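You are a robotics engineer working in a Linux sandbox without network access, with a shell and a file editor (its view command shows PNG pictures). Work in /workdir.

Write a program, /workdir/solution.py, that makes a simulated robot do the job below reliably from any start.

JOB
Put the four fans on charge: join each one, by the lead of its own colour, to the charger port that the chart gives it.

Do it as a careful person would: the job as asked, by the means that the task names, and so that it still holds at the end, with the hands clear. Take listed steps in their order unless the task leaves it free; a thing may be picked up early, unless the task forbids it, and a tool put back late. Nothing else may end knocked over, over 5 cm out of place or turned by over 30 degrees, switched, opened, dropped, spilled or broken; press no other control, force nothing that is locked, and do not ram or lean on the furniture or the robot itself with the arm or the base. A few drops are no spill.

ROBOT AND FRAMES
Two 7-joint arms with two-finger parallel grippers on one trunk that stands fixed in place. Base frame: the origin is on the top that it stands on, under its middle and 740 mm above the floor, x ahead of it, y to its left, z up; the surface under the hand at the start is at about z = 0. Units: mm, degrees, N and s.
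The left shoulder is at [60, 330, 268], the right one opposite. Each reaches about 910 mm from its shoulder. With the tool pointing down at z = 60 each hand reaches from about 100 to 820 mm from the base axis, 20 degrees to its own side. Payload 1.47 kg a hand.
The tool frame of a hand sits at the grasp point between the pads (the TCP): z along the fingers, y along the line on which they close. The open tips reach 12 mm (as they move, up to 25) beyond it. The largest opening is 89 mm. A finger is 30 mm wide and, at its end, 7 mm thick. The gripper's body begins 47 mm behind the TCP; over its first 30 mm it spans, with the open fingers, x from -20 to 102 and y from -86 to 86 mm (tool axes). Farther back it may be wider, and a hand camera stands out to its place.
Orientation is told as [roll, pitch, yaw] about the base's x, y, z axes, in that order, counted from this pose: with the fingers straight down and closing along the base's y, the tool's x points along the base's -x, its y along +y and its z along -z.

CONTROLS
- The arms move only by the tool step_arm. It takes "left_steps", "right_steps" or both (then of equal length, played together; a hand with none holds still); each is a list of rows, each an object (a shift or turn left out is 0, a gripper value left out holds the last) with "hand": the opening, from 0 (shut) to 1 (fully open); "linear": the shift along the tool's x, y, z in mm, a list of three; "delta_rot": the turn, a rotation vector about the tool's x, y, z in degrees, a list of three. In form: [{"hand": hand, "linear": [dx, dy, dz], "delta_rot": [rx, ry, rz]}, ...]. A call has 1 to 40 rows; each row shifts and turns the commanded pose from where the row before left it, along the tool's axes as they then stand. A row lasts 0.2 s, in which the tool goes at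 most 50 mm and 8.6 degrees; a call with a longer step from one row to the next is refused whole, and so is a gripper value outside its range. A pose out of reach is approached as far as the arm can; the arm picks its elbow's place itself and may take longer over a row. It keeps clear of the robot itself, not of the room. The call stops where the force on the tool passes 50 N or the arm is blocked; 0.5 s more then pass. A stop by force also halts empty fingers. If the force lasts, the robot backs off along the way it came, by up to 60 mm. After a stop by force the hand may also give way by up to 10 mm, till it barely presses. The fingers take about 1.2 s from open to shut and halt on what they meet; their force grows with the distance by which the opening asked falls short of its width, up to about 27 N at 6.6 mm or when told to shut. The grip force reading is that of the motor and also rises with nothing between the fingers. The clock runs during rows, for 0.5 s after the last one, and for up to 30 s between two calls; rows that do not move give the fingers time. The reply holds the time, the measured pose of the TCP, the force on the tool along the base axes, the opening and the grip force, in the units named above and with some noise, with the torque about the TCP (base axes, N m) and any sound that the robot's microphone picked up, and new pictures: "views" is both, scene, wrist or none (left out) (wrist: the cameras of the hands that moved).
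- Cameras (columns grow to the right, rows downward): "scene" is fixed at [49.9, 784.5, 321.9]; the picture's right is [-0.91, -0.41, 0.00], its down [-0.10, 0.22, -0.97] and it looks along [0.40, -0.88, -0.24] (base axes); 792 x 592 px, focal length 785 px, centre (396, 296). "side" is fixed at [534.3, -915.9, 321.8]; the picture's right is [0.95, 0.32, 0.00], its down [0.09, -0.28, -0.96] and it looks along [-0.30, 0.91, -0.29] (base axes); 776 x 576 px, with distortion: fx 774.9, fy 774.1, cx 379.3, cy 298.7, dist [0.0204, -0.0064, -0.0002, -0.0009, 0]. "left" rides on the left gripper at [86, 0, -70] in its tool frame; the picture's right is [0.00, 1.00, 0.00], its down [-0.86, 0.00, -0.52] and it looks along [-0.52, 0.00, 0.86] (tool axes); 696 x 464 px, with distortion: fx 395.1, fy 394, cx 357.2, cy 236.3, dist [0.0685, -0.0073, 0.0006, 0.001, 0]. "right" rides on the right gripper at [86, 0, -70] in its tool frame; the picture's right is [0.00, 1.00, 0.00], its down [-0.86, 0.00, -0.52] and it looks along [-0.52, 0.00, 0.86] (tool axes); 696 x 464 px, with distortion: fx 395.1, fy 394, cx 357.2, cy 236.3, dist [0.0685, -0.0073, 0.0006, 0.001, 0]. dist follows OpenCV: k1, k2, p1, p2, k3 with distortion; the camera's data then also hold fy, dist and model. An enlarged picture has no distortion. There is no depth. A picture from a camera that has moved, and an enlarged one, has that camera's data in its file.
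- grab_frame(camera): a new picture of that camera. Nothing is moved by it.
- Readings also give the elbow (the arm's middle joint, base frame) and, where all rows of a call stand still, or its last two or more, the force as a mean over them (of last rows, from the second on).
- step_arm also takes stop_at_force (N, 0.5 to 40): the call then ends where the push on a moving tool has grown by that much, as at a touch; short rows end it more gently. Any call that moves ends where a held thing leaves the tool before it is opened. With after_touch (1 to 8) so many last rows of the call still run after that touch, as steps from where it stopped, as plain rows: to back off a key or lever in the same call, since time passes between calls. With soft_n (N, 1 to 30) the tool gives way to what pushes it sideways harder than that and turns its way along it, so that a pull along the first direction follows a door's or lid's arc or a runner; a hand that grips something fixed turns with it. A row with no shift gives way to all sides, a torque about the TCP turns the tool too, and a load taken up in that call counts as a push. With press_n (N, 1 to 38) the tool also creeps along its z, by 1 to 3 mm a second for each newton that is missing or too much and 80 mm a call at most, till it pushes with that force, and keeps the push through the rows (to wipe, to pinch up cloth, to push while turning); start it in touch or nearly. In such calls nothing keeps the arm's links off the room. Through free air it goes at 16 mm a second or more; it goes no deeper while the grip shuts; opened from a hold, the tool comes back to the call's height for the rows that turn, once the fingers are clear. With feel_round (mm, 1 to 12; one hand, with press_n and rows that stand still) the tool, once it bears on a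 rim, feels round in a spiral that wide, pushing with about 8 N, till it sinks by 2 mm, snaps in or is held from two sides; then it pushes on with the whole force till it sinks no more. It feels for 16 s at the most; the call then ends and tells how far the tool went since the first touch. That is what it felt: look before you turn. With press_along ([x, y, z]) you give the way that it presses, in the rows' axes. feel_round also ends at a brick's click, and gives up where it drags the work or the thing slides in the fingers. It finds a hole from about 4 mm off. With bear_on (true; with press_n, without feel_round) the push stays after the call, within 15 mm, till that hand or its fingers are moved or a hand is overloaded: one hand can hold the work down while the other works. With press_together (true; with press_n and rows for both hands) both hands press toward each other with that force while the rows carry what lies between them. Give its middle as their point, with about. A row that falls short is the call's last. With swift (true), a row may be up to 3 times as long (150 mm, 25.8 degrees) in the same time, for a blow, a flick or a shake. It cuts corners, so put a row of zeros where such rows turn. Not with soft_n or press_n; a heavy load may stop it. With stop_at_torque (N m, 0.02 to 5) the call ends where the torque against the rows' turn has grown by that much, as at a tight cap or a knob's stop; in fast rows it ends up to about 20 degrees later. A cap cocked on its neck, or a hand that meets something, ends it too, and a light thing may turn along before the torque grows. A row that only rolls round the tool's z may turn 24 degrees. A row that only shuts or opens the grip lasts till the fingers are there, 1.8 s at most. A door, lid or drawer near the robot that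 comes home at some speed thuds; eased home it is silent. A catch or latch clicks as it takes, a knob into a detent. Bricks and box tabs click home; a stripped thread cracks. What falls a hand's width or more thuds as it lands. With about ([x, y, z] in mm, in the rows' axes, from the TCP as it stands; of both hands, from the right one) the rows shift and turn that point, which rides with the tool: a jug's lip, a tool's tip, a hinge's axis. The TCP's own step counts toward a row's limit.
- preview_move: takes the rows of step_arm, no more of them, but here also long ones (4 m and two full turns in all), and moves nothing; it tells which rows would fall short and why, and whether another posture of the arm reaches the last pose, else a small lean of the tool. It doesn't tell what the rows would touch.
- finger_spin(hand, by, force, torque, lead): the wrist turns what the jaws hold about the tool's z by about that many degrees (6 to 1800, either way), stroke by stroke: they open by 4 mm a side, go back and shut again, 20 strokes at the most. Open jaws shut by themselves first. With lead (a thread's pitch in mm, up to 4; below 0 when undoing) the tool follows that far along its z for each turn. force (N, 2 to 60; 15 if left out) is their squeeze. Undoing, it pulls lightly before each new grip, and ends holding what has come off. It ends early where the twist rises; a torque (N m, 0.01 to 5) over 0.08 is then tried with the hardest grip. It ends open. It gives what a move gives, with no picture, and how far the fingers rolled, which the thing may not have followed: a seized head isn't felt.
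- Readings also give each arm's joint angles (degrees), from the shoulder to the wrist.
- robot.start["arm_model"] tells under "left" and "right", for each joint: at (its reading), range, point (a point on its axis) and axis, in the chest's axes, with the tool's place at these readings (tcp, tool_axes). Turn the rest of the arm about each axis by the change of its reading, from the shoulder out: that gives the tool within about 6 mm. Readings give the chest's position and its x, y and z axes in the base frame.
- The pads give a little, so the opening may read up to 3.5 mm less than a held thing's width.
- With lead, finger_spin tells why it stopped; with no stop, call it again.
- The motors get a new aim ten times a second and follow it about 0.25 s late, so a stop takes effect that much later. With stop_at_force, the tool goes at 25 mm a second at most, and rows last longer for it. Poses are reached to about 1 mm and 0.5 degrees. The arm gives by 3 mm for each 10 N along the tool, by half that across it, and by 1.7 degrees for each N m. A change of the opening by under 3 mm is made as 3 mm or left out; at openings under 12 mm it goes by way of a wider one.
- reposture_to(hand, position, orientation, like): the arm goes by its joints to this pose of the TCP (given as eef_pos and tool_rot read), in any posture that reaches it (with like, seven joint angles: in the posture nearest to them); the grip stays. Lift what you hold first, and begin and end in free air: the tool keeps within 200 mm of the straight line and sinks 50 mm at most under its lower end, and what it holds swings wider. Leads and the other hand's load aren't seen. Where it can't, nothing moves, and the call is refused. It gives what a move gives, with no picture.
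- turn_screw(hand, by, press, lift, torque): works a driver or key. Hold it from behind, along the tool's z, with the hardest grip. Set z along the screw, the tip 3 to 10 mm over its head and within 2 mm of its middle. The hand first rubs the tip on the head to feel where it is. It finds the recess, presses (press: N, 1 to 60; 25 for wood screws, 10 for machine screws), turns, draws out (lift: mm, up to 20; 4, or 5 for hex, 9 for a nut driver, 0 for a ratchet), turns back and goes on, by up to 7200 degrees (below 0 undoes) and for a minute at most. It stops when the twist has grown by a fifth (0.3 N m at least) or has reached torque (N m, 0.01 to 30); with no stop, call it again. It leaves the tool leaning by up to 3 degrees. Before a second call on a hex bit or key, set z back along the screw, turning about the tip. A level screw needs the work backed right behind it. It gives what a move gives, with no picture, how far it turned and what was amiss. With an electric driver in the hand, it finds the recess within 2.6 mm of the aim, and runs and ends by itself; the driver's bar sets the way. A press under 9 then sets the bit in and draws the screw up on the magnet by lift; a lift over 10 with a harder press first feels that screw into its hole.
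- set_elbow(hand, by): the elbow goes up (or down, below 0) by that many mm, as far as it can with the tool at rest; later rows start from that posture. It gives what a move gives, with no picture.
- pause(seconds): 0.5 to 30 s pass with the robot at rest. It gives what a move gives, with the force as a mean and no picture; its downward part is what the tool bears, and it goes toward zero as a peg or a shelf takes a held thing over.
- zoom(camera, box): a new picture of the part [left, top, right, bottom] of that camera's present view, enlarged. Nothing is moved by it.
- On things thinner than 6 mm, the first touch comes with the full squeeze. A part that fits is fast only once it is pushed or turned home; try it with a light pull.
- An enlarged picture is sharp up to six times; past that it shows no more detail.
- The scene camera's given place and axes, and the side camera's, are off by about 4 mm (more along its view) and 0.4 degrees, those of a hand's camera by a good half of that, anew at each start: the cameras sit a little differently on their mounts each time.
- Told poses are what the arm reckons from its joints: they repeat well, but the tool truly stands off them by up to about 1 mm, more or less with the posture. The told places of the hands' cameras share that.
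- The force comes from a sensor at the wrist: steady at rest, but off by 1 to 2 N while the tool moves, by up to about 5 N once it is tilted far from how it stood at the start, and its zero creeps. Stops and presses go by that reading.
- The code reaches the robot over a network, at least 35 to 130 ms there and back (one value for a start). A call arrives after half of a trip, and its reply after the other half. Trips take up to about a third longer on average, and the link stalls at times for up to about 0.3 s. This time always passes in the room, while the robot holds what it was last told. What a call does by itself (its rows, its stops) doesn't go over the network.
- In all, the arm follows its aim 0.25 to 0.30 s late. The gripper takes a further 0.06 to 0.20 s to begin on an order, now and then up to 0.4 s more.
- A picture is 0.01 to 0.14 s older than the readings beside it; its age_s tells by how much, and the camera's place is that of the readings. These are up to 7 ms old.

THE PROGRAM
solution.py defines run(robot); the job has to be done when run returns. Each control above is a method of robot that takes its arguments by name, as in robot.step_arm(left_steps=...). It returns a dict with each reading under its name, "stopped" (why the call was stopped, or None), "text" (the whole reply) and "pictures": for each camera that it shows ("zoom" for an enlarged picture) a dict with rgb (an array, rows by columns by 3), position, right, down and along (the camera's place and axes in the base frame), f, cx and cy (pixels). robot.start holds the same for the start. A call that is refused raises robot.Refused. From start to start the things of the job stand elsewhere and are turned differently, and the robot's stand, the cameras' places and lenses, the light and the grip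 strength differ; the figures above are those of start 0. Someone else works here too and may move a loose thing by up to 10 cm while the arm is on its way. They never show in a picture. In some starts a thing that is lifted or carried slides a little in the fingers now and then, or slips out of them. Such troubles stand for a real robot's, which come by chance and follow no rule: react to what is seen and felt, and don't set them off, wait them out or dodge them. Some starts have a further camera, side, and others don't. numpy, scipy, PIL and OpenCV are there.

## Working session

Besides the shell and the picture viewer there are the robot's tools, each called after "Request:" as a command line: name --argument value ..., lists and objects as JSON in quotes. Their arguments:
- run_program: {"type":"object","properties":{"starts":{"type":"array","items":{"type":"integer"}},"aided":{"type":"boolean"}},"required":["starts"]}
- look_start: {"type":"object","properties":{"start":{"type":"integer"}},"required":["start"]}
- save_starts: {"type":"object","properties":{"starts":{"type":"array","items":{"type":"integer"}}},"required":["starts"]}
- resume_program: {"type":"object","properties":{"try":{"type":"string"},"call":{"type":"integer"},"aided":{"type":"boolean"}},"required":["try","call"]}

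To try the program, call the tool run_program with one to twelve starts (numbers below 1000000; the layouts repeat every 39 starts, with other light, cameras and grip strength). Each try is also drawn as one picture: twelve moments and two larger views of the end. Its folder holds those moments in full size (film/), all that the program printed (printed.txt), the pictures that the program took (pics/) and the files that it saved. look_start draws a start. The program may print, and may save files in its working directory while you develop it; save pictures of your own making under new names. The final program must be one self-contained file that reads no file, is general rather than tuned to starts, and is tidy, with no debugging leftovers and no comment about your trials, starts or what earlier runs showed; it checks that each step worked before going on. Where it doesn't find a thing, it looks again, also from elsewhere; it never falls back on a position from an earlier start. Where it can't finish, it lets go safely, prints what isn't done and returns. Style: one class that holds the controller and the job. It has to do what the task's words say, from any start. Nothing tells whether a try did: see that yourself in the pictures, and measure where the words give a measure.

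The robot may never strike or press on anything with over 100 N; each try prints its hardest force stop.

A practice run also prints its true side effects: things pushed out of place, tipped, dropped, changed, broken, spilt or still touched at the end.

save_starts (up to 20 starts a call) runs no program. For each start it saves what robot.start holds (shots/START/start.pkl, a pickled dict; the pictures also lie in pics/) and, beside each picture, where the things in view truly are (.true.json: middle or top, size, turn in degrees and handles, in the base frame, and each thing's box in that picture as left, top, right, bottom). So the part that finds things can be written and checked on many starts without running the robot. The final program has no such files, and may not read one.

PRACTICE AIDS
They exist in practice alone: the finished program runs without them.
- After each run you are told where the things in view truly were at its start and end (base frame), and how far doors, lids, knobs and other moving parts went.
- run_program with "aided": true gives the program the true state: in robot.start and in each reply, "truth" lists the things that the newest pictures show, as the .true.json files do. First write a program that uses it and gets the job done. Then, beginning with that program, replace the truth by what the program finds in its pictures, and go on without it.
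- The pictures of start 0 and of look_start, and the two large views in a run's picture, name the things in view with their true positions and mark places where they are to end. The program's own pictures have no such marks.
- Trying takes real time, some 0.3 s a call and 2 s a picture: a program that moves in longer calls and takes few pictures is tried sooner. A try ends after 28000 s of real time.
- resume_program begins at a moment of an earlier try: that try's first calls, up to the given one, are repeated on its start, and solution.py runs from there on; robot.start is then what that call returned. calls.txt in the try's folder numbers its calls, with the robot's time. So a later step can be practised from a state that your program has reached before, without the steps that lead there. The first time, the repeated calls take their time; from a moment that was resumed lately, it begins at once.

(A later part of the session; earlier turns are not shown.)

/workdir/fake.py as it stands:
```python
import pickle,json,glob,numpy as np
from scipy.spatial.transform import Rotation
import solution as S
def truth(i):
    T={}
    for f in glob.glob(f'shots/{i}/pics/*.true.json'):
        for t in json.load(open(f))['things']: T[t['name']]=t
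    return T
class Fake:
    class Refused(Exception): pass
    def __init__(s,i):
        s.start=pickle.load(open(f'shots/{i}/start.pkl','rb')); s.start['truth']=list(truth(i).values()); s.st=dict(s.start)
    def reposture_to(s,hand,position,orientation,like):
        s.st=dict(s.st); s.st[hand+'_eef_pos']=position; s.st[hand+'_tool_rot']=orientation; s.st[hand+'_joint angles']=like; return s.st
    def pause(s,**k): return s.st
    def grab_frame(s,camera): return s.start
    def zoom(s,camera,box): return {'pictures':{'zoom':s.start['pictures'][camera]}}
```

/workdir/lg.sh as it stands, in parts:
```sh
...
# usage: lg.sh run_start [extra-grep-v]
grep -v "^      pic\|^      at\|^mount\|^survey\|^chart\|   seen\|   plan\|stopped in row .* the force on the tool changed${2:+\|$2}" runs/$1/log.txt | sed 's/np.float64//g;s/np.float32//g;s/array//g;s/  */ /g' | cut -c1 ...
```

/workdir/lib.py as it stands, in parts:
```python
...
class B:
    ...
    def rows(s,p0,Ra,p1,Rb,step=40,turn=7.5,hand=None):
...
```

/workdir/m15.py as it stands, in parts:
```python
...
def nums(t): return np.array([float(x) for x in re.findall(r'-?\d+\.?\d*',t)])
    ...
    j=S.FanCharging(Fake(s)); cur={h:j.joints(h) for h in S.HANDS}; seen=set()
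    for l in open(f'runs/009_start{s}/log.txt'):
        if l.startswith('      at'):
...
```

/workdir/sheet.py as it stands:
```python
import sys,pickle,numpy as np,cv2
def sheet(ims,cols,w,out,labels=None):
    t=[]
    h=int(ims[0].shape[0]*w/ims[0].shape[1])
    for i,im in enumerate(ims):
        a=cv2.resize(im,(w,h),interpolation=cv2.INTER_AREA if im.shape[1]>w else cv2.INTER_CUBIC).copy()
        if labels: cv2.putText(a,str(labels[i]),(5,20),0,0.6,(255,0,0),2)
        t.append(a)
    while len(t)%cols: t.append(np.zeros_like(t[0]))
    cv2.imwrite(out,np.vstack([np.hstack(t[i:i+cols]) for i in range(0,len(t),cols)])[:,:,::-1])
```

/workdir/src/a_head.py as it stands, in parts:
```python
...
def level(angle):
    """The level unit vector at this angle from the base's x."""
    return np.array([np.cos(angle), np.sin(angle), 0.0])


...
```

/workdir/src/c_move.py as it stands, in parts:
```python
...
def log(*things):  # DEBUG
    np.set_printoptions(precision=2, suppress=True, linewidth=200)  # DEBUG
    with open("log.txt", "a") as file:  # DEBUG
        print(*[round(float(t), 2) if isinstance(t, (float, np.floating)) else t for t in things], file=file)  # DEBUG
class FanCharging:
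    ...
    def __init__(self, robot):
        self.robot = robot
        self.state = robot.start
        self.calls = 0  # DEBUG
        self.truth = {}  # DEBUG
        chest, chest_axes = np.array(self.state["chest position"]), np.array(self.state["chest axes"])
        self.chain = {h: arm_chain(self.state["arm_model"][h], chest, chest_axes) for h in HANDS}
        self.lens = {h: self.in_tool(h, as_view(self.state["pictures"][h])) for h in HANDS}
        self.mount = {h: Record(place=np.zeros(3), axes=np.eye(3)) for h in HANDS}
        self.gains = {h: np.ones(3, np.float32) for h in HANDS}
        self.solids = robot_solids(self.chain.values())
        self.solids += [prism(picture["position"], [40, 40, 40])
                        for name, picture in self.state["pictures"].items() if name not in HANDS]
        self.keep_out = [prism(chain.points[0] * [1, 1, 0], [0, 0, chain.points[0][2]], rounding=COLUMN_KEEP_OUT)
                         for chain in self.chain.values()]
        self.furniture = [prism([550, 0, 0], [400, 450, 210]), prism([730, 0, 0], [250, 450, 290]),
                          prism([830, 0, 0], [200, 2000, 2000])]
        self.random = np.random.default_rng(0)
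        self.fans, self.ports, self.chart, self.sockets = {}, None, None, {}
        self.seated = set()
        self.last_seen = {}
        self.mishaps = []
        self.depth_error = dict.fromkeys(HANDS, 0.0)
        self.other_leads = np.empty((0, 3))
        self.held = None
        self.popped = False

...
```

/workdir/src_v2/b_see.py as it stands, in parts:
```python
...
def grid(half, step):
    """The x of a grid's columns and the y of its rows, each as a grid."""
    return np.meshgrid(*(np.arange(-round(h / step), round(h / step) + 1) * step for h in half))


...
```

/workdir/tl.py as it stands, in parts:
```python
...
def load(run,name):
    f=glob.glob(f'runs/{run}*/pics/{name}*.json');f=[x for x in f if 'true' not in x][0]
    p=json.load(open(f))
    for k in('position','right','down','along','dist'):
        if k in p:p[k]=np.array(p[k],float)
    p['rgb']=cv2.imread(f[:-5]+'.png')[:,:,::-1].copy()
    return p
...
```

View /workdir/v/o.png

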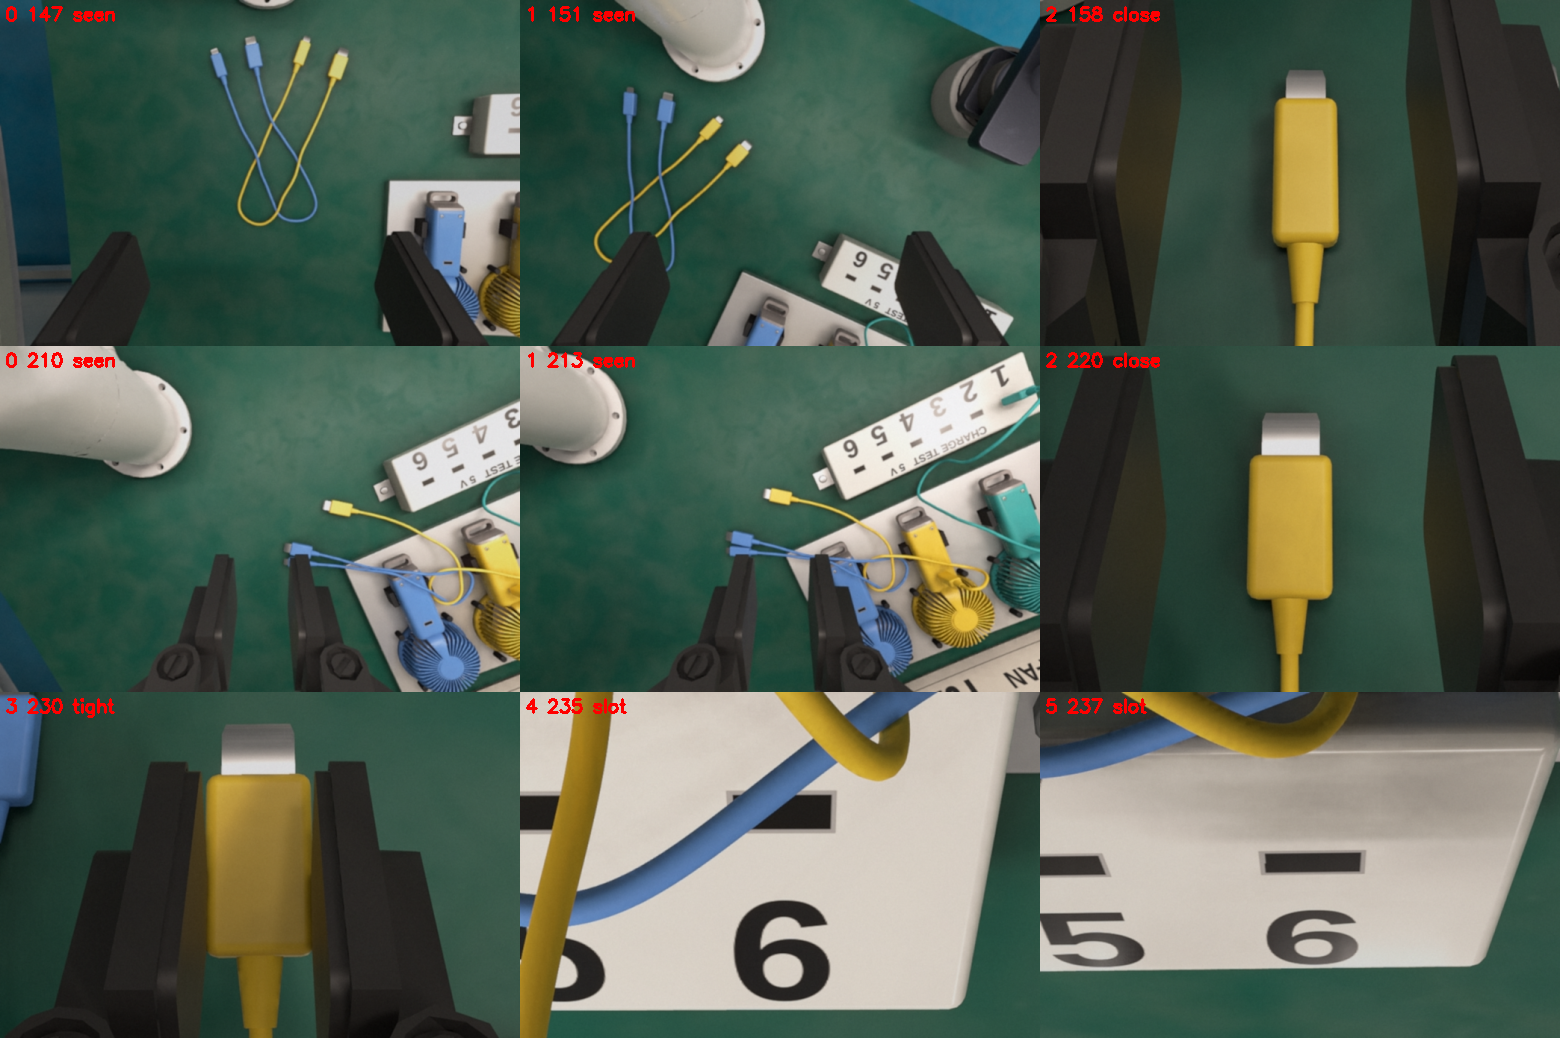

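```bash
cd /workdir; cat m14.py | head -40; cat dv.py; ls shots/6 shots/6/pics; python3 -c "
import json;d=json.load(open('shots/6/pics/000_scene.true.json'));print(json.dumps(d)[:1500])"
```

```text
from dv import *
import time,os
def world(s):
    j=S.FanCharging(Fake(s)); T=truth(s)
    k,f=[(k,T[f'{c} hand fan']['centre']) for k,c in enumerate(S.COLOURS) if f'{c} hand fan' in T][0]; x0,yc=f[0]-10,f[1]-159+106*k
    R=S.Record
    fans={c:R(kind='small',colour=c,place=np.array([x0,yc+159-106*k,42.2]),axes=np.eye(3)) for k,c in enumerate(S.COLOURS)}
    ports=[R(kind='large',place=np.array([x0-160,yc+90-36*k,30.]),axes=np.eye(3)) for k in range(6)]
    for c,n in zip(S.COLOURS,(2,1,6,4)): j.sockets[c,'small']=fans[c]; j.sockets[c,'large']=S.changed(ports[n-1],colour=c)
    j.furniture=S.furniture_solids(fans.values(),ports,R(foot=np.array([x0+131,yc,0.]),heading=0.))
    P={}
    for c in S.COLOURS:
        for kind in S.PLUGS:
            t=T.get(f'{kind} {c} plug')
            if t:
                ax=S.upright(np.radians(t['yaw']-90)); P[c,kind]=R(kind=kind,colour=c,flat=True,axes=ax,place=np.array(t['centre'][:2]+[4.5])+ax[:,0]*15)
    return j,P,x0,yc
if __name__=='__main__':
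  S.log=lambda *a:None
  for s in range(29):
    j,P,x0,yc=world(s); o=''; t=time.time()
    for key in [('teal','large'),('yellow','large'),('pink','large'),('blue','large'),('pink','small'),('blue','small'),('teal','small'),('yellow','small')]:
        if key in P:
            pl=next(j.pick_plans(P[key],j.sockets[key]),None)
            if pl:
                ways=''
                for w in (1,-1):
                    g=S.raised(S.compose(S.seated_in(j.sockets[key],w),S.grip_at(pl[1])),95); q,c=j.postures(pl[0],g,17,95,True); ways+=f'{c.min():.1f}/' if len(q) else '-/'
                o+=f' {pl[0][0]}{np.degrees(pl[1]):.0f} {ways}'
            else: o+=f' NONE{key}{P[key].place[:2].round()}'
        j.seated.add(key)
    print(s,x0,yc,o,round(time.time()-t),flush=True)
import glob,json,cv2,numpy as np,pickle
import solution as S
from fake import truth
from sheet import sheet
def pic(f):
    p=json.load(open(f[:-4]+'.json')); p['rgb']=cv2.imread(f)[:,:,::-1].copy(); return S.as_view(p)
def files(run,pat=''): return [f for f in sorted(glob.glob(f'runs/{run}/pics/*.png')) if pat in f.split('/')[-1]]
def save(im,f='v/o.png'): cv2.imwrite(f,im[:,:,::-1])
np.set_printoptions(precision=2,suppress=True,linewidth=170)
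from fake import Fake
def calibrated(run,s):
    """list of (file, hand, view) with white balance and finger calibration"""
    j=S.FanCharging(Fake(s)); out=[]; M={}
    for h in S.HANDS:
        ims=[j.lens[h].rgb]+[pic(f).rgb for f in files(run,h)[1:2]]
        a=np.radians(31.146); nom=S.changed(j.lens[h],rgb=np.max(ims,0),place=np.array([86.,0,-70]),axes=S.frame([0,1,0],[-np.sin(a),0,np.cos(a)]))
        L=S.fitted_lens(nom); M[h]=((L.place-nom.place)@nom.axes,nom.axes.T@L.axes,S.white_balance(ims))
    h='left'
    for f in files(run):
        n=f.split('/')[-1]
        if n.startswith('000'): continue
        if 'left' in n: h='left'
        if 'right' in n: h='right'
        v=pic(f); sh,R,g=M[h]
        out.append((n[:-4],h,S.changed(v,rgb=v.rgb*g,place=v.place+v.axes@sh,axes=v.axes@R)))
    return out
shots/6:
pics
start.pkl

shots/6/pics:
000_left.json
000_left.png
000_left.true.json
000_right.json
000_right.png
000_right.true.json
000_scene.json
000_scene.png
000_scene.true.json
000_side.json
000_side.png
000_side.true.json
{"time_s": 0.0, "things": [{"name": "pink charging lead", "centre": [301.0, 536.0, 2.0], "corners": [[386.0, 562.0, 2.0], [364.0, 599.0, 2.0], [196.0, 497.0, 5.0], [222.0, 457.0, 5.0]], "top_z": 5.0, "box": [491, 454, 621, 592]}, {"name": "large pink plug", "centre": [178.0, 486.0, 5.0], "size": [17.0, 9.0, 47.0], "yaw": -57.0, "tilt": 90, "foot_top_z": [0.0, 9.0], "box": [614, 444, 638, 474]}, {"name": "small pink plug", "centre": [205.0, 446.0, 5.0], "size": [13.0, 9.0, 44.0], "yaw": -57.0, "tilt": 90, "foot_top_z": [0.0, 9.0], "box": [572, 431, 592, 457]}, {"name": "teal charging lead", "centre": [384.0, 307.0, 2.0], "corners": [[475.0, 316.0, 2.0], [277.0, 338.0, 5.0], [273.0, 290.0, 5.0], [468.0, 277.0, 2.0]], "top_z": 5.0, "box": [294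, 381, 472, 446]}, {"name": "large teal plug", "centre": [255.0, 340.0, 5.0], "size": [17.0, 9.0, 47.0], "yaw": -94.0, "tilt": 90, "foot_top_z": [0.0, 9.0], "box": [471, 392, 510, 410]}, {"name": "small teal plug", "centre": [253.0, 292.0, 5.0], "size": [13.0, 9.0, 44.0], "yaw": -94.0, "tilt": 90, "foot_top_z": [0.0, 9.0], "box": [454, 371, 489, 386]}, {"name": "yellow charging lead", "centre": [304.0, -313.0, 3.0], "corners": [[395.0, -332.0, 4.0], [212.0, -248.0, 5.0], [195.0, -294.0, 5.0], [378.0, -367.0, 2.0]], "top_z": 6.0, "box": [235, 211, 344, 224]}, {"name": "large yellow plug", "centre": [192.0, -241.0, 5.0], "size": [17.0, 9.0, 47.0], "yaw": -108.0, "tilt": 90, "foot_top_z": [0.0, 9.0], "box": [344, 217, 369, 225]}, {"name": "sma
```

```bash
cd /workdir; cat fake.py; cat > m21.py <<'E'
from dv import *
ims=[]
col={'pink':(255,120,180),'teal':(0,190,190),'yellow':(230,200,0),'blue':(60,110,255)}
for s in range(29):
    T=truth(s); im=np.full((250,380,3),255,np.uint8)
    P=lambda p:(int(190-p[1]/4),int(210-p[0]/4))
    for y,r in ((330,60),(-330,60),(0,55)): cv2.circle(im,P((60*(y!=0),y)),r//4,(120,120,120),-1)
    k,f=[(k,T[f'{c} hand fan']['centre']) for k,c in enumerate(S.COLOURS) if f'{c} hand fan' in T][0]; x0,yc=f[0]-10,f[1]-159+106*k
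    cv2.rectangle(im,P((x0-97,yc-220)),P((x0+115,yc+220)),(170,170,170),1); cv2.rectangle(im,P((x0-206,yc-120)),P((x0-134,yc+120)),(170,170,170),1); cv2.rectangle(im,P((x0+133,yc-211)),P((x0+290,yc+211)),(0,0,0),1)
    for c in col:
        t=T.get(f'{c} charging lead')
        if t:
            cv2.polylines(im,[np.array([P(p) for p in t['corners']])],True,col[c],1)
            if t['top_z']>5.5: cv2.putText(im,str(int(t['top_z'])),P(t['centre']),0,0.4,col[c],1)
        for kind in S.PLUGS:
            t=T.get(f'{kind} {c} plug')
            if t:
                d=S.level(np.radians(t['yaw']-90))*22; cv2.line(im,P(t['centre']-d),P(t['centre']+d),col[c],4 if kind=='large' else 2)
    ims.append(im)
sheet(ims,5,380,'v/o.png',list(range(29)))
E
python3 m21.py
```

```text
import pickle,json,glob,numpy as np
from scipy.spatial.transform import Rotation
import solution as S
def truth(i):
    T={}
    for f in glob.glob(f'shots/{i}/pics/*.true.json'):
        for t in json.load(open(f))['things']: T[t['name']]=t
    return T
class Fake:
    class Refused(Exception): pass
    def __init__(s,i):
        s.start=pickle.load(open(f'shots/{i}/start.pkl','rb')); s.start['truth']=list(truth(i).values()); s.st=dict(s.start)
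    def reposture_to(s,hand,position,orientation,like):
        s.st=dict(s.st); s.st[hand+'_eef_pos']=position; s.st[hand+'_tool_rot']=orientation; s.st[hand+'_joint angles']=like; return s.st
    def pause(s,**k): return s.st
    def grab_frame(s,camera): return s.start
    def zoom(s,camera,box): return {'pictures':{'zoom':s.start['pictures'][camera]}}
```

View /workdir/v/o.png

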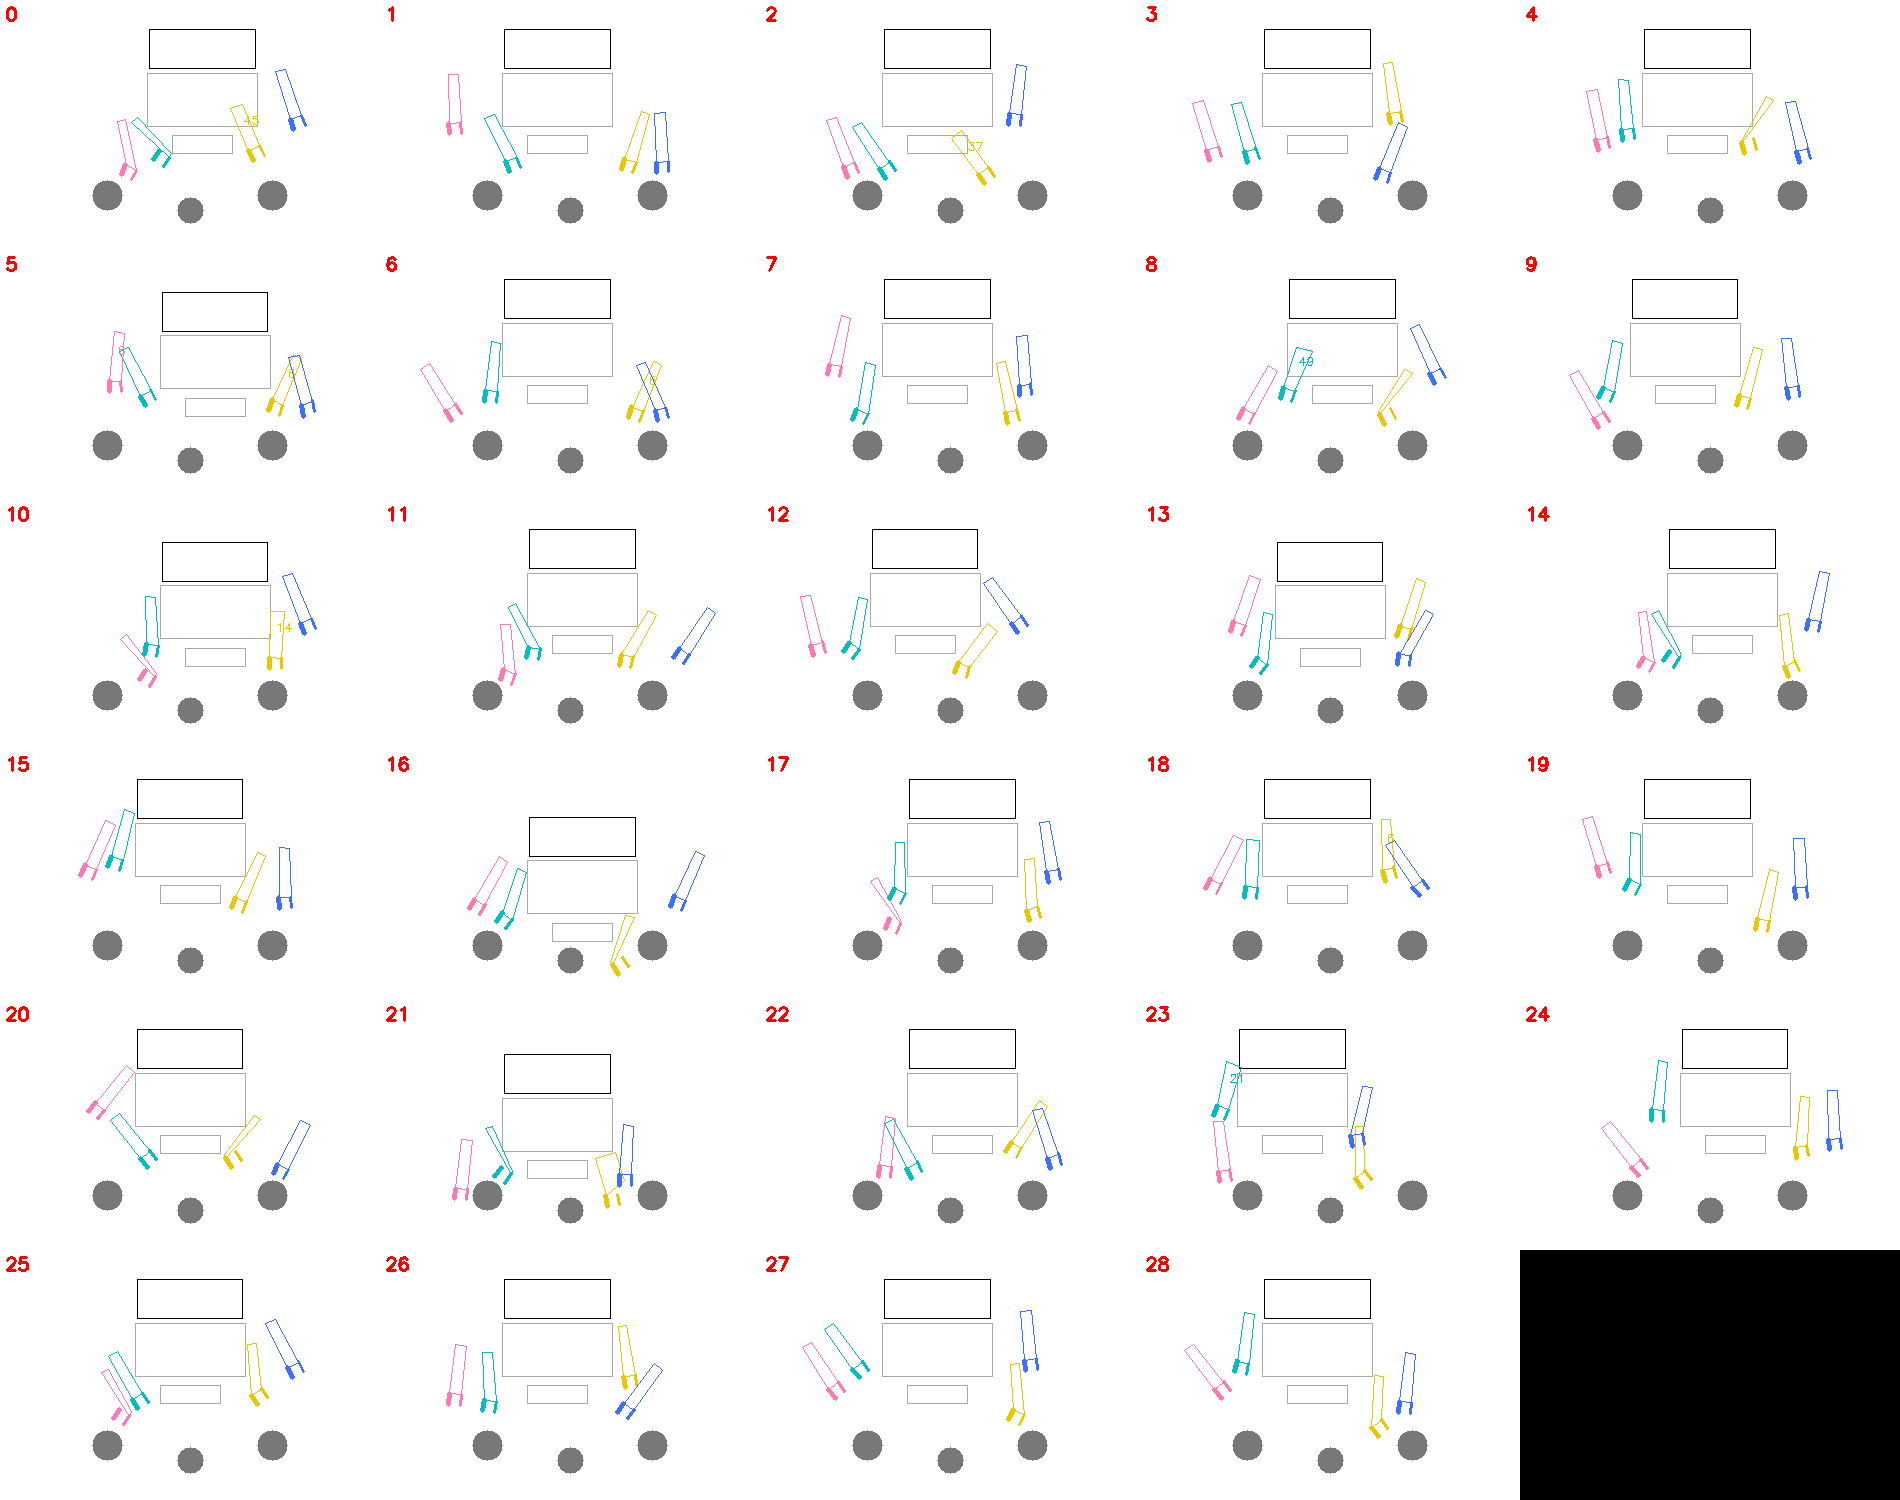

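```bash
cd /workdir; cat m15.py | head -8; cat > p7.py <<'E'
import sys,re,glob,numpy as np
from m15 import nums
import matplotlib; matplotlib.use('Agg'); import matplotlib.pyplot as plt
fig,ax=plt.subplots(1,2,figsize=(15,7)); rows=[]
for d in sorted(glob.glob(f'runs/{sys.argv[1]}_*')):
    for l in open(d+'/log.txt'):
        l=l.replace('np.float64','').replace('np.float32','')
        if l.startswith('=='): key=''.join(x[0] for x in re.findall(r"'(\w+)'",l)); tilts=[]
        if l.startswith('   plan'): grip=nums(l)[0]
        if l.startswith('   tight'): tilts.append(nums(l)[-1])
        if l.startswith('   push '): F=[]
        if l.startswith('      feed'):
            v=nums(l)
            if v[0]>0: F.append(v[1:7])
        if l.startswith('   pushed'):
            F=np.array(F); ok='True' in l
            if F[:,5].max()>10.5:
                i=ax[int(key[1]=='l')]; z0=np.interp(2,np.maximum.accumulate(F[:,5]),F[:,2])
                i.plot(z0-F[:,2],F[:,5],'g.-' if ok else 'r.-',lw=.6); 
                if not ok or F[:,5].max()>17: i.text(z0-F[-1,2],F[-1,5],f"{d.split('start')[1]}{key} {tilts[-1]:.0f}")
                if tilts and tilts[-1]<50: rows.append((grip,90-tilts[0],tilts[-1],ok,F[:,5].max(),np.abs(F[:,3:5]).max())); tilts.append(99)
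for a in ax: a.grid(); a.set_xlim(-2,10)
plt.tight_layout(); plt.savefig('v/o.png',dpi=90)
r=np.array(rows)
for g in np.unique(r[:,0]): m=r[:,0]==g; print(g,m.sum(),'pick',r[m,1].astype(int).tolist(),'sock',r[m,2].astype(int).tolist())
E
python3 p7.py 016
```

```text
from dv import *
import re
def nums(t): return np.array([float(x) for x in re.findall(r'-?\d+\.?\d*',t)])
def cats(j,h,q,opening=25):
    mid,r=j.covering(h,q,opening)
    sol=j.solids
    k=S.HANDS.index(h)
    col=sol[5+4*k:9+4*k]; mast=sol[1:5]Traceback (most recent call last):
  File "/workdir/p7.py", line 3, in <module>
    import matplotlib; matplotlib.use('Agg'); import matplotlib.pyplot as plt
    ^^^^^^^^^^^^^^^^^
ModuleNotFoundError: No module named 'matplotlib'
```

View /workdir/v/o.png

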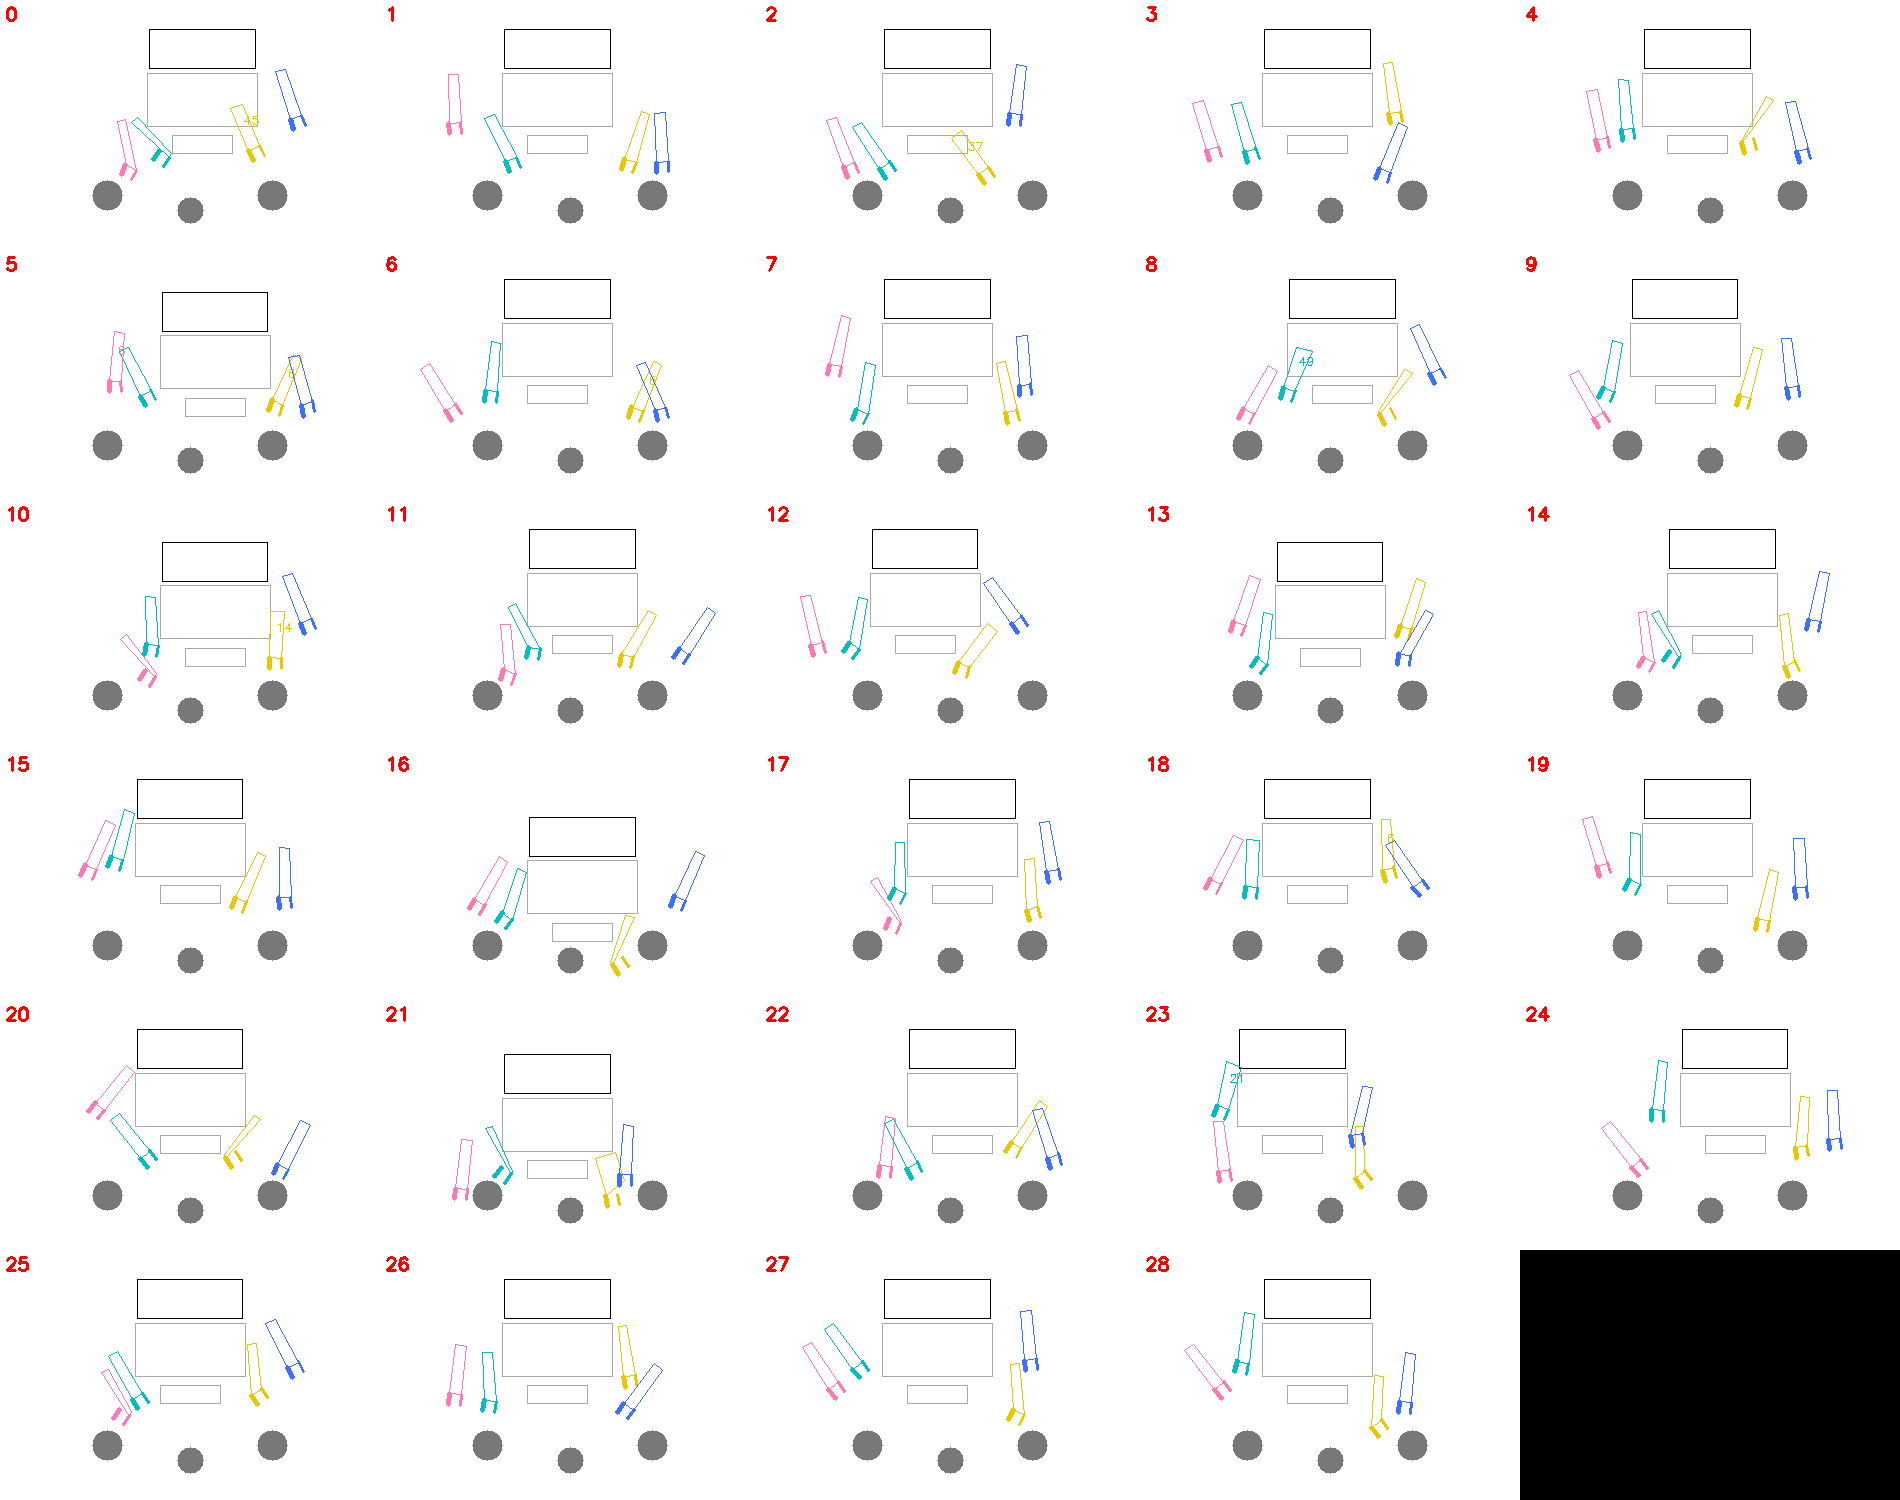

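```bash
cd /workdir; cat > p7.py <<'E'
import sys,re,glob,numpy as np,cv2
from m15 import nums
ims=[np.full((520,620,3),255,np.uint8) for _ in range(2)]; rows=[]
P=lambda d,f:(int(60+d*50),int(500-f*12))
for im in ims:
    for d in range(0,11,2): cv2.line(im,P(d,0),P(d,40),(210,210,210)); cv2.putText(im,str(d),P(d,-1.3),0,.4,(0,0,0))
    for f in range(0,41,10): cv2.line(im,P(-1,f),P(11,f),(210,210,210)); cv2.putText(im,str(f),P(-1,f),0,.4,(0,0,0))
for d in sorted(glob.glob(f'runs/{sys.argv[1]}_*')):
    for l in open(d+'/log.txt'):
        l=l.replace('np.float64','').replace('np.float32','')
        if l.startswith('=='): key=''.join(x[0] for x in re.findall(r"'(\w+)'",l)); tilts=[]
        if l.startswith('   plan'): grip=nums(l)[0]
        if l.startswith('   tight'): tilts.append(nums(l)[-1])
        if l.startswith('   push '): F=[]
        if l.startswith('      feed'):
            v=nums(l)
            if v[0]>0: F.append(v[1:7])
        if l.startswith('   pushed'):
            F=np.array(F); ok='True' in l
            if F[:,5].max()>10.5:
                im=ims[int(key[1]=='l')]; z0=np.interp(2,np.maximum.accumulate(F[:,5]),F[:,2])
                cv2.polylines(im,[np.array([P(z0-a,b) for a,b in F[:,[2,5]]])],False,(0,160,0) if ok else (0,0,255),1,cv2.LINE_AA)
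                if not ok or F[:,5].max()>17: cv2.putText(im,f"{d.split('start')[1]}{key}",P(z0-F[-1,2],F[-1,5]),0,.4,(0,0,0))
                if tilts and tilts[-1]<50: rows.append((grip,90-tilts[0],tilts[-1],ok,F[:,5].max(),np.abs(F[:,3:5]).max())); tilts.append(99)
cv2.imwrite('v/o.png',np.hstack(ims))
r=np.array(rows)
for g in np.unique(r[:,0]): m=r[:,0]==g; print(g,m.sum(),'pick',r[m,1].astype(int).tolist(),'sock',r[m,2].astype(int).tolist())
print(np.array([x for x in rows if not x[3] or x[4]>17]).round(1))
E
python3 p7.py 016
```

```text
27.0 43 pick [0, 0, 0, 0, 0, 0, -2, 0, 0, -1, 0, 0, 0, 0, 0, 0, 0, 0, 0, 0, 0, 0, 0, 0, 0, 0, 0, 0, 0, 0, 0, 0, 0, 6, 0, 0, 0, 0, 0, 0, 0, 0, 0] sock [1, 1, 1, 1, 3, 1, 2, 1, 1, 2, 2, 0, 1, 1, 1, 1, 1, 0, 1, 0, 1, 1, 4, 0, 1, 0, 0, 1, 1, 1, 1, 0, 0, 1, 1, 0, 0, 1, 1, 0, 1, 1, 0]
32.0 5 pick [0, 0, 0, 0, 0] sock [1, 4, 1, 0, 0]
38.0 8 pick [0, 0, 0, 0, 0, 0, 0, 0] sock [0, 0, 0, 0, 1, 0, 0, 0]
45.0 12 pick [0, 0, 0, 0, 0, 0, 0, 0, 6, 0, 0, 0] sock [0, 0, 0, 1, 1, 1, 1, 1, 6, 6, 4, 2]
[[27.   0.   1.   0.  11.2  2.8]
 [27.   0.   1.   0.  31.5  5.5]
 [27.   0.   1.   1.  33.6  6.5]
 [27.   0.   4.   0.  33.5  5.8]
 [45.   0.   1.   0.  32.6  3.7]
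 [45.   6.   6.   0.  39.   5. ]
 [27.   0.   1.   1.  20.4  3.7]
 [27.   0.   1.   1.  24.8  3.9]
 [27.   0.   0.   0.  33.4  3.4]]
```

View /workdir/v/o.png

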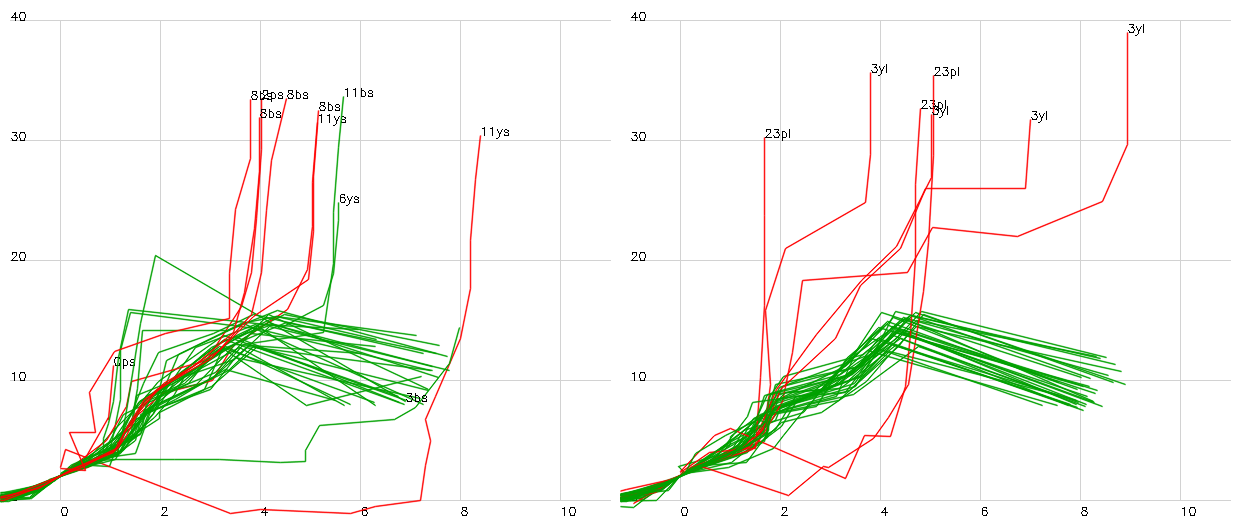

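```bash
cd /workdir; f() { awk "/== \\($2/,/depth/" runs/016_start$1/log.txt | sed 's/np.float64//g;s/np.float32//g;s/array//g;s/  */ /g' | grep "==\|plan\|tight\|socket\|push\|shut\|$3" | cut -c1-130; }; f 11 ".yellow., .small." xxx; f 11 ".blue., .small." feed;  f 6 ".yellow., .small." feed
```

```text
== ('yellow', 'small') 120 164.8 23.82
 plan right 27.0 1.25 [ 84. 49. -78. 140. 38. 110. 154.] [ 59. 24. -42. 98. 23. 91. 11.]
 shut [ 0.47 -0. -0.11] [ 0.8 -2.4 -0.1] 12.8
 tight [-0.57 -0.03 -0.01] 0.65 (([-15.87, -0.32, 0.13]), 90)
 socket [ 432.93 -102.97 42.51]
 tight [-0.68 -0.39 -0.04] 0.53 (([-16.21, -0.08, -0.76]), 1)
 push 0.0 [ 0.17 -0.01 12.35]
 pushed 0.0 False -0.81 1.52 31.5 -5.95 [-1.93 -0.31 9.35]
 push 1.2 [1.77 0.49 8.65]
 pushed 1.2 False 2.04 7.32 30.4 -6.35 [-1.23 0.89 10.55]
 push -1.2 [-1.43 -0.01 10.85]
 pushed -1.2 False -5.77 0.08 8.3 -5.85 [-1.73 0.29 9.75]
 push 2.4 [2.67 0.19 8.05]
 pushed 2.4 False -5.78 0.07 8.9 -5.85 [ 0.17 -0.11 8.15]
 push -2.4 [-2.23 0.39 8.55]
 pushed -2.4 False -5.65 0.05 8.4 -5.75 [-2.33 0.19 9.35]
 push 3.6 [2.87 0.29 7.55]
 pushed 3.6 False -5.55 0.13 8.3 -5.75 [ 2.87 -0.51 8.75]
 push -3.6 [-3.33 -0.01 8.45]
 pushed -3.6 True 1.96 6.82 14.4 -6.05 [-2.73 0.19 0.65]
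== ('blue', 'small') 390 531.9 57.43
 plan right 27.0 1.08 [ 23. 40. -62. 128. 15. 97. 150.] [ 53. 16. -43. 107. 14. 88. 3.]
 shut [-0.21 -0.72 -0.31] [ 1. -2.9 -0.1] 13.3
 tight [-0.12 0.14 -0.02] 0.64 (([-16.55, 0.2 , 0.19]), 90)
 socket [ 432.75 -208.79 42.26]
 tight [-0.5 -0.49 -0.02] 0.63 (([-16.27, 0.73, -0.26]), 1)
 push -0.75 [-0.77 0.05 12.79]
 feed 2.0 [-0.87 -0.25 10.59] [ 0.1 0. -0.2] 
 feed 2.0 [-0.77 -0.15 8.69] [-0.1 0. 0. ] 
 feed 1.0 [-1.07 0.15 7.49] [ 0.2 -0.1 -0.1] 
 feed 1.0 [-0.67 0.25 6.79] [0.4 0.5 1. ] 
 feed 1.0 [-0.57 0.05 6.19] [-0.2 -0.1 2.8] 
 feed 1.0 [-0.57 0.05 5.29] [-0.5 -0.2 3.7] 
 feed 1.0 [-0.67 -0.05 5.29] [0.2 0.1 5.1] 
 feed 1.0 [-0.47 0.05 4.79] [-1.5 -0.7 6.9] 
 feed 1.0 [-0.47 0.05 4.79] [-0.5 -0.3 7.4] 
 feed 2.0 [-0.47 -0.15 3.39] [-1.2 -0.3 10.2] 
 feed 2.0 [-0.27 0.05 2.79] [-2.3 -0.7 13. ] 
 feed 2.0 [-0.47 -0.25 1.19] [-2. -0.1 14. ] 
 feed 2.0 [-0.47 -0.25 0.99] [-4.1 -0.5 19.7] 
 feed 2.0 [-0.57 -0.25 0.99] [-4.7 -0.3 24. ] 
 feed 2.0 [-0.47 -0.25 0.89] [-6.5 -0.8 29.4] 
 feed 2.0 [-0.57 -0.15 0.79] [-6.4 -1.9 33.6] SNAP
 feed -4.0 [-0.87 -0.25 0.89] [-1.3 0.7 22.4] 
 feed -4.0 [-1.17 -0.25 0.99] [ 3.5 0.4 11.6] 
 feed -3.48 [-2.07 -0.35 0.99] [3. 1.4 3.2] 
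 feed -1.0 [-2.17 -0.25 0.99] [2.5 1.3 1.5] 
 feed -1.0 [-2.27 -0.35 0.99] [ 3.5 1.3 -1. ] 
 pushed -0.75 True -0.04 1.67 33.6 -5.71 [-2.27 -0.35 0.99]
== ('yellow', 'small') 117 172.4 21.94
 plan right 27.0 1.28 [ 76. 45. -79. 144. 34. 104. 153.] [ 53. 31. -27. 84. 25. 93. 22.]
 shut [-0.19 -0.6 0.09] [-1.6 0.8 0.7] 13.2
 tight [-0.35 0.01 -0. ] 0.63 (([-16.17, -0.1 , -0.65]), 90)
 socket [432.1 -1.56 42.8 ]
 tight [-0.95 1.47 -0.02] 0.54 (([-15.26, -1.26, -0.3 ]), 1)
 push 0.0 [ 0. 0.05 12.07]
 feed 2.0 [-0.1 0.05 10.07] [0.2 0. 0.2] 
 feed 2.0 [-0.3 0.05 8.17] [0.1 0.1 0.2] 
 feed 1.0 [0. 0.05 6.97] [0.6 0.1 0.3] 
 feed 1.0 [0.2 0.25 6.37] [0.2 0.1 1.5] 
 feed 1.0 [0.3 0.05 5.87] [-0.3 -0.1 2.6] 
 feed 1.0 [0.1 0.05 5.27] [-0.6 -0.5 3.9] 
 feed 1.0 [0.2 0.05 5.27] [-1.1 -0.9 5.1] 
 feed 1.0 [ 0.2 -0.05 5.17] [-0.7 0.1 6.4] 
 feed 1.0 [ 0.3 -0.15 5.07] [-1.3 -0.2 8.2] 
 feed 2.0 [ 0.3 -0.25 4.97] [-1.5 -1.4 11.9] 
 feed 2.0 [ 0.5 -0.25 4.77] [-2.6 -2.2 15.9] 
 feed 2.0 [ 0.3 -1.05 1.67] [-1.5 -1.4 14.5] 
 feed 2.0 [ 0.5 -0.75 0.87] [-3.1 -2.3 16.2] 
 feed 2.0 [ 0.5 -0.75 0.67] [-2.1 -1.9 18.9] 
 feed 2.0 [ 0.5 -0.75 0.57] [-3.9 -3.2 23.3] 
 feed 2.0 [ 0.4 -0.85 0.57] [-3.8 -2.2 24.8] SNAP
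 feed -4.0 [ 0.2 -0.95 0.57] [ 0.7 0.4 17.5] 
 feed -4.0 [-0.5 -1.15 0.67] [3.2 1.7 9.7] 
 feed -2.91 [-1.1 -1.65 0.77] [2.5 2.1 4.8] 
 feed -1.44 [-1.1 -1.55 0.77] [2.2 1.3 2.1] 
 feed -1.0 [-1.4 -1.45 0.77] [2.8 1.8 0.1] 
 pushed 0.0 True -0.36 1.01 24.8 -5.93 [-1.4 -1.45 0.77]
```

```bash
cd /workdir; awk "/== \\(.yellow., .small./,/push -1.2/" runs/016_start11/log.txt | sed 's/np.float64//g;s/np.float32//g;s/array//g;s/  */ /g' | grep "push\|feed" | tail -42 | cut -c1-70 | paste - - | column -t -s$'\t'; awk "/== \\(.pink., .small./,/push -1.11/" runs/016_start2/log.txt | sed 's/np.float64//g;s/np.float32//g;s/array//g;s/  */ /g' | grep "push\|feed" | tail -24 | cut -c1-70 | paste - - | column -t -s$'\t'
```

```text
bash: column: command not found
bash: column: command not found
```

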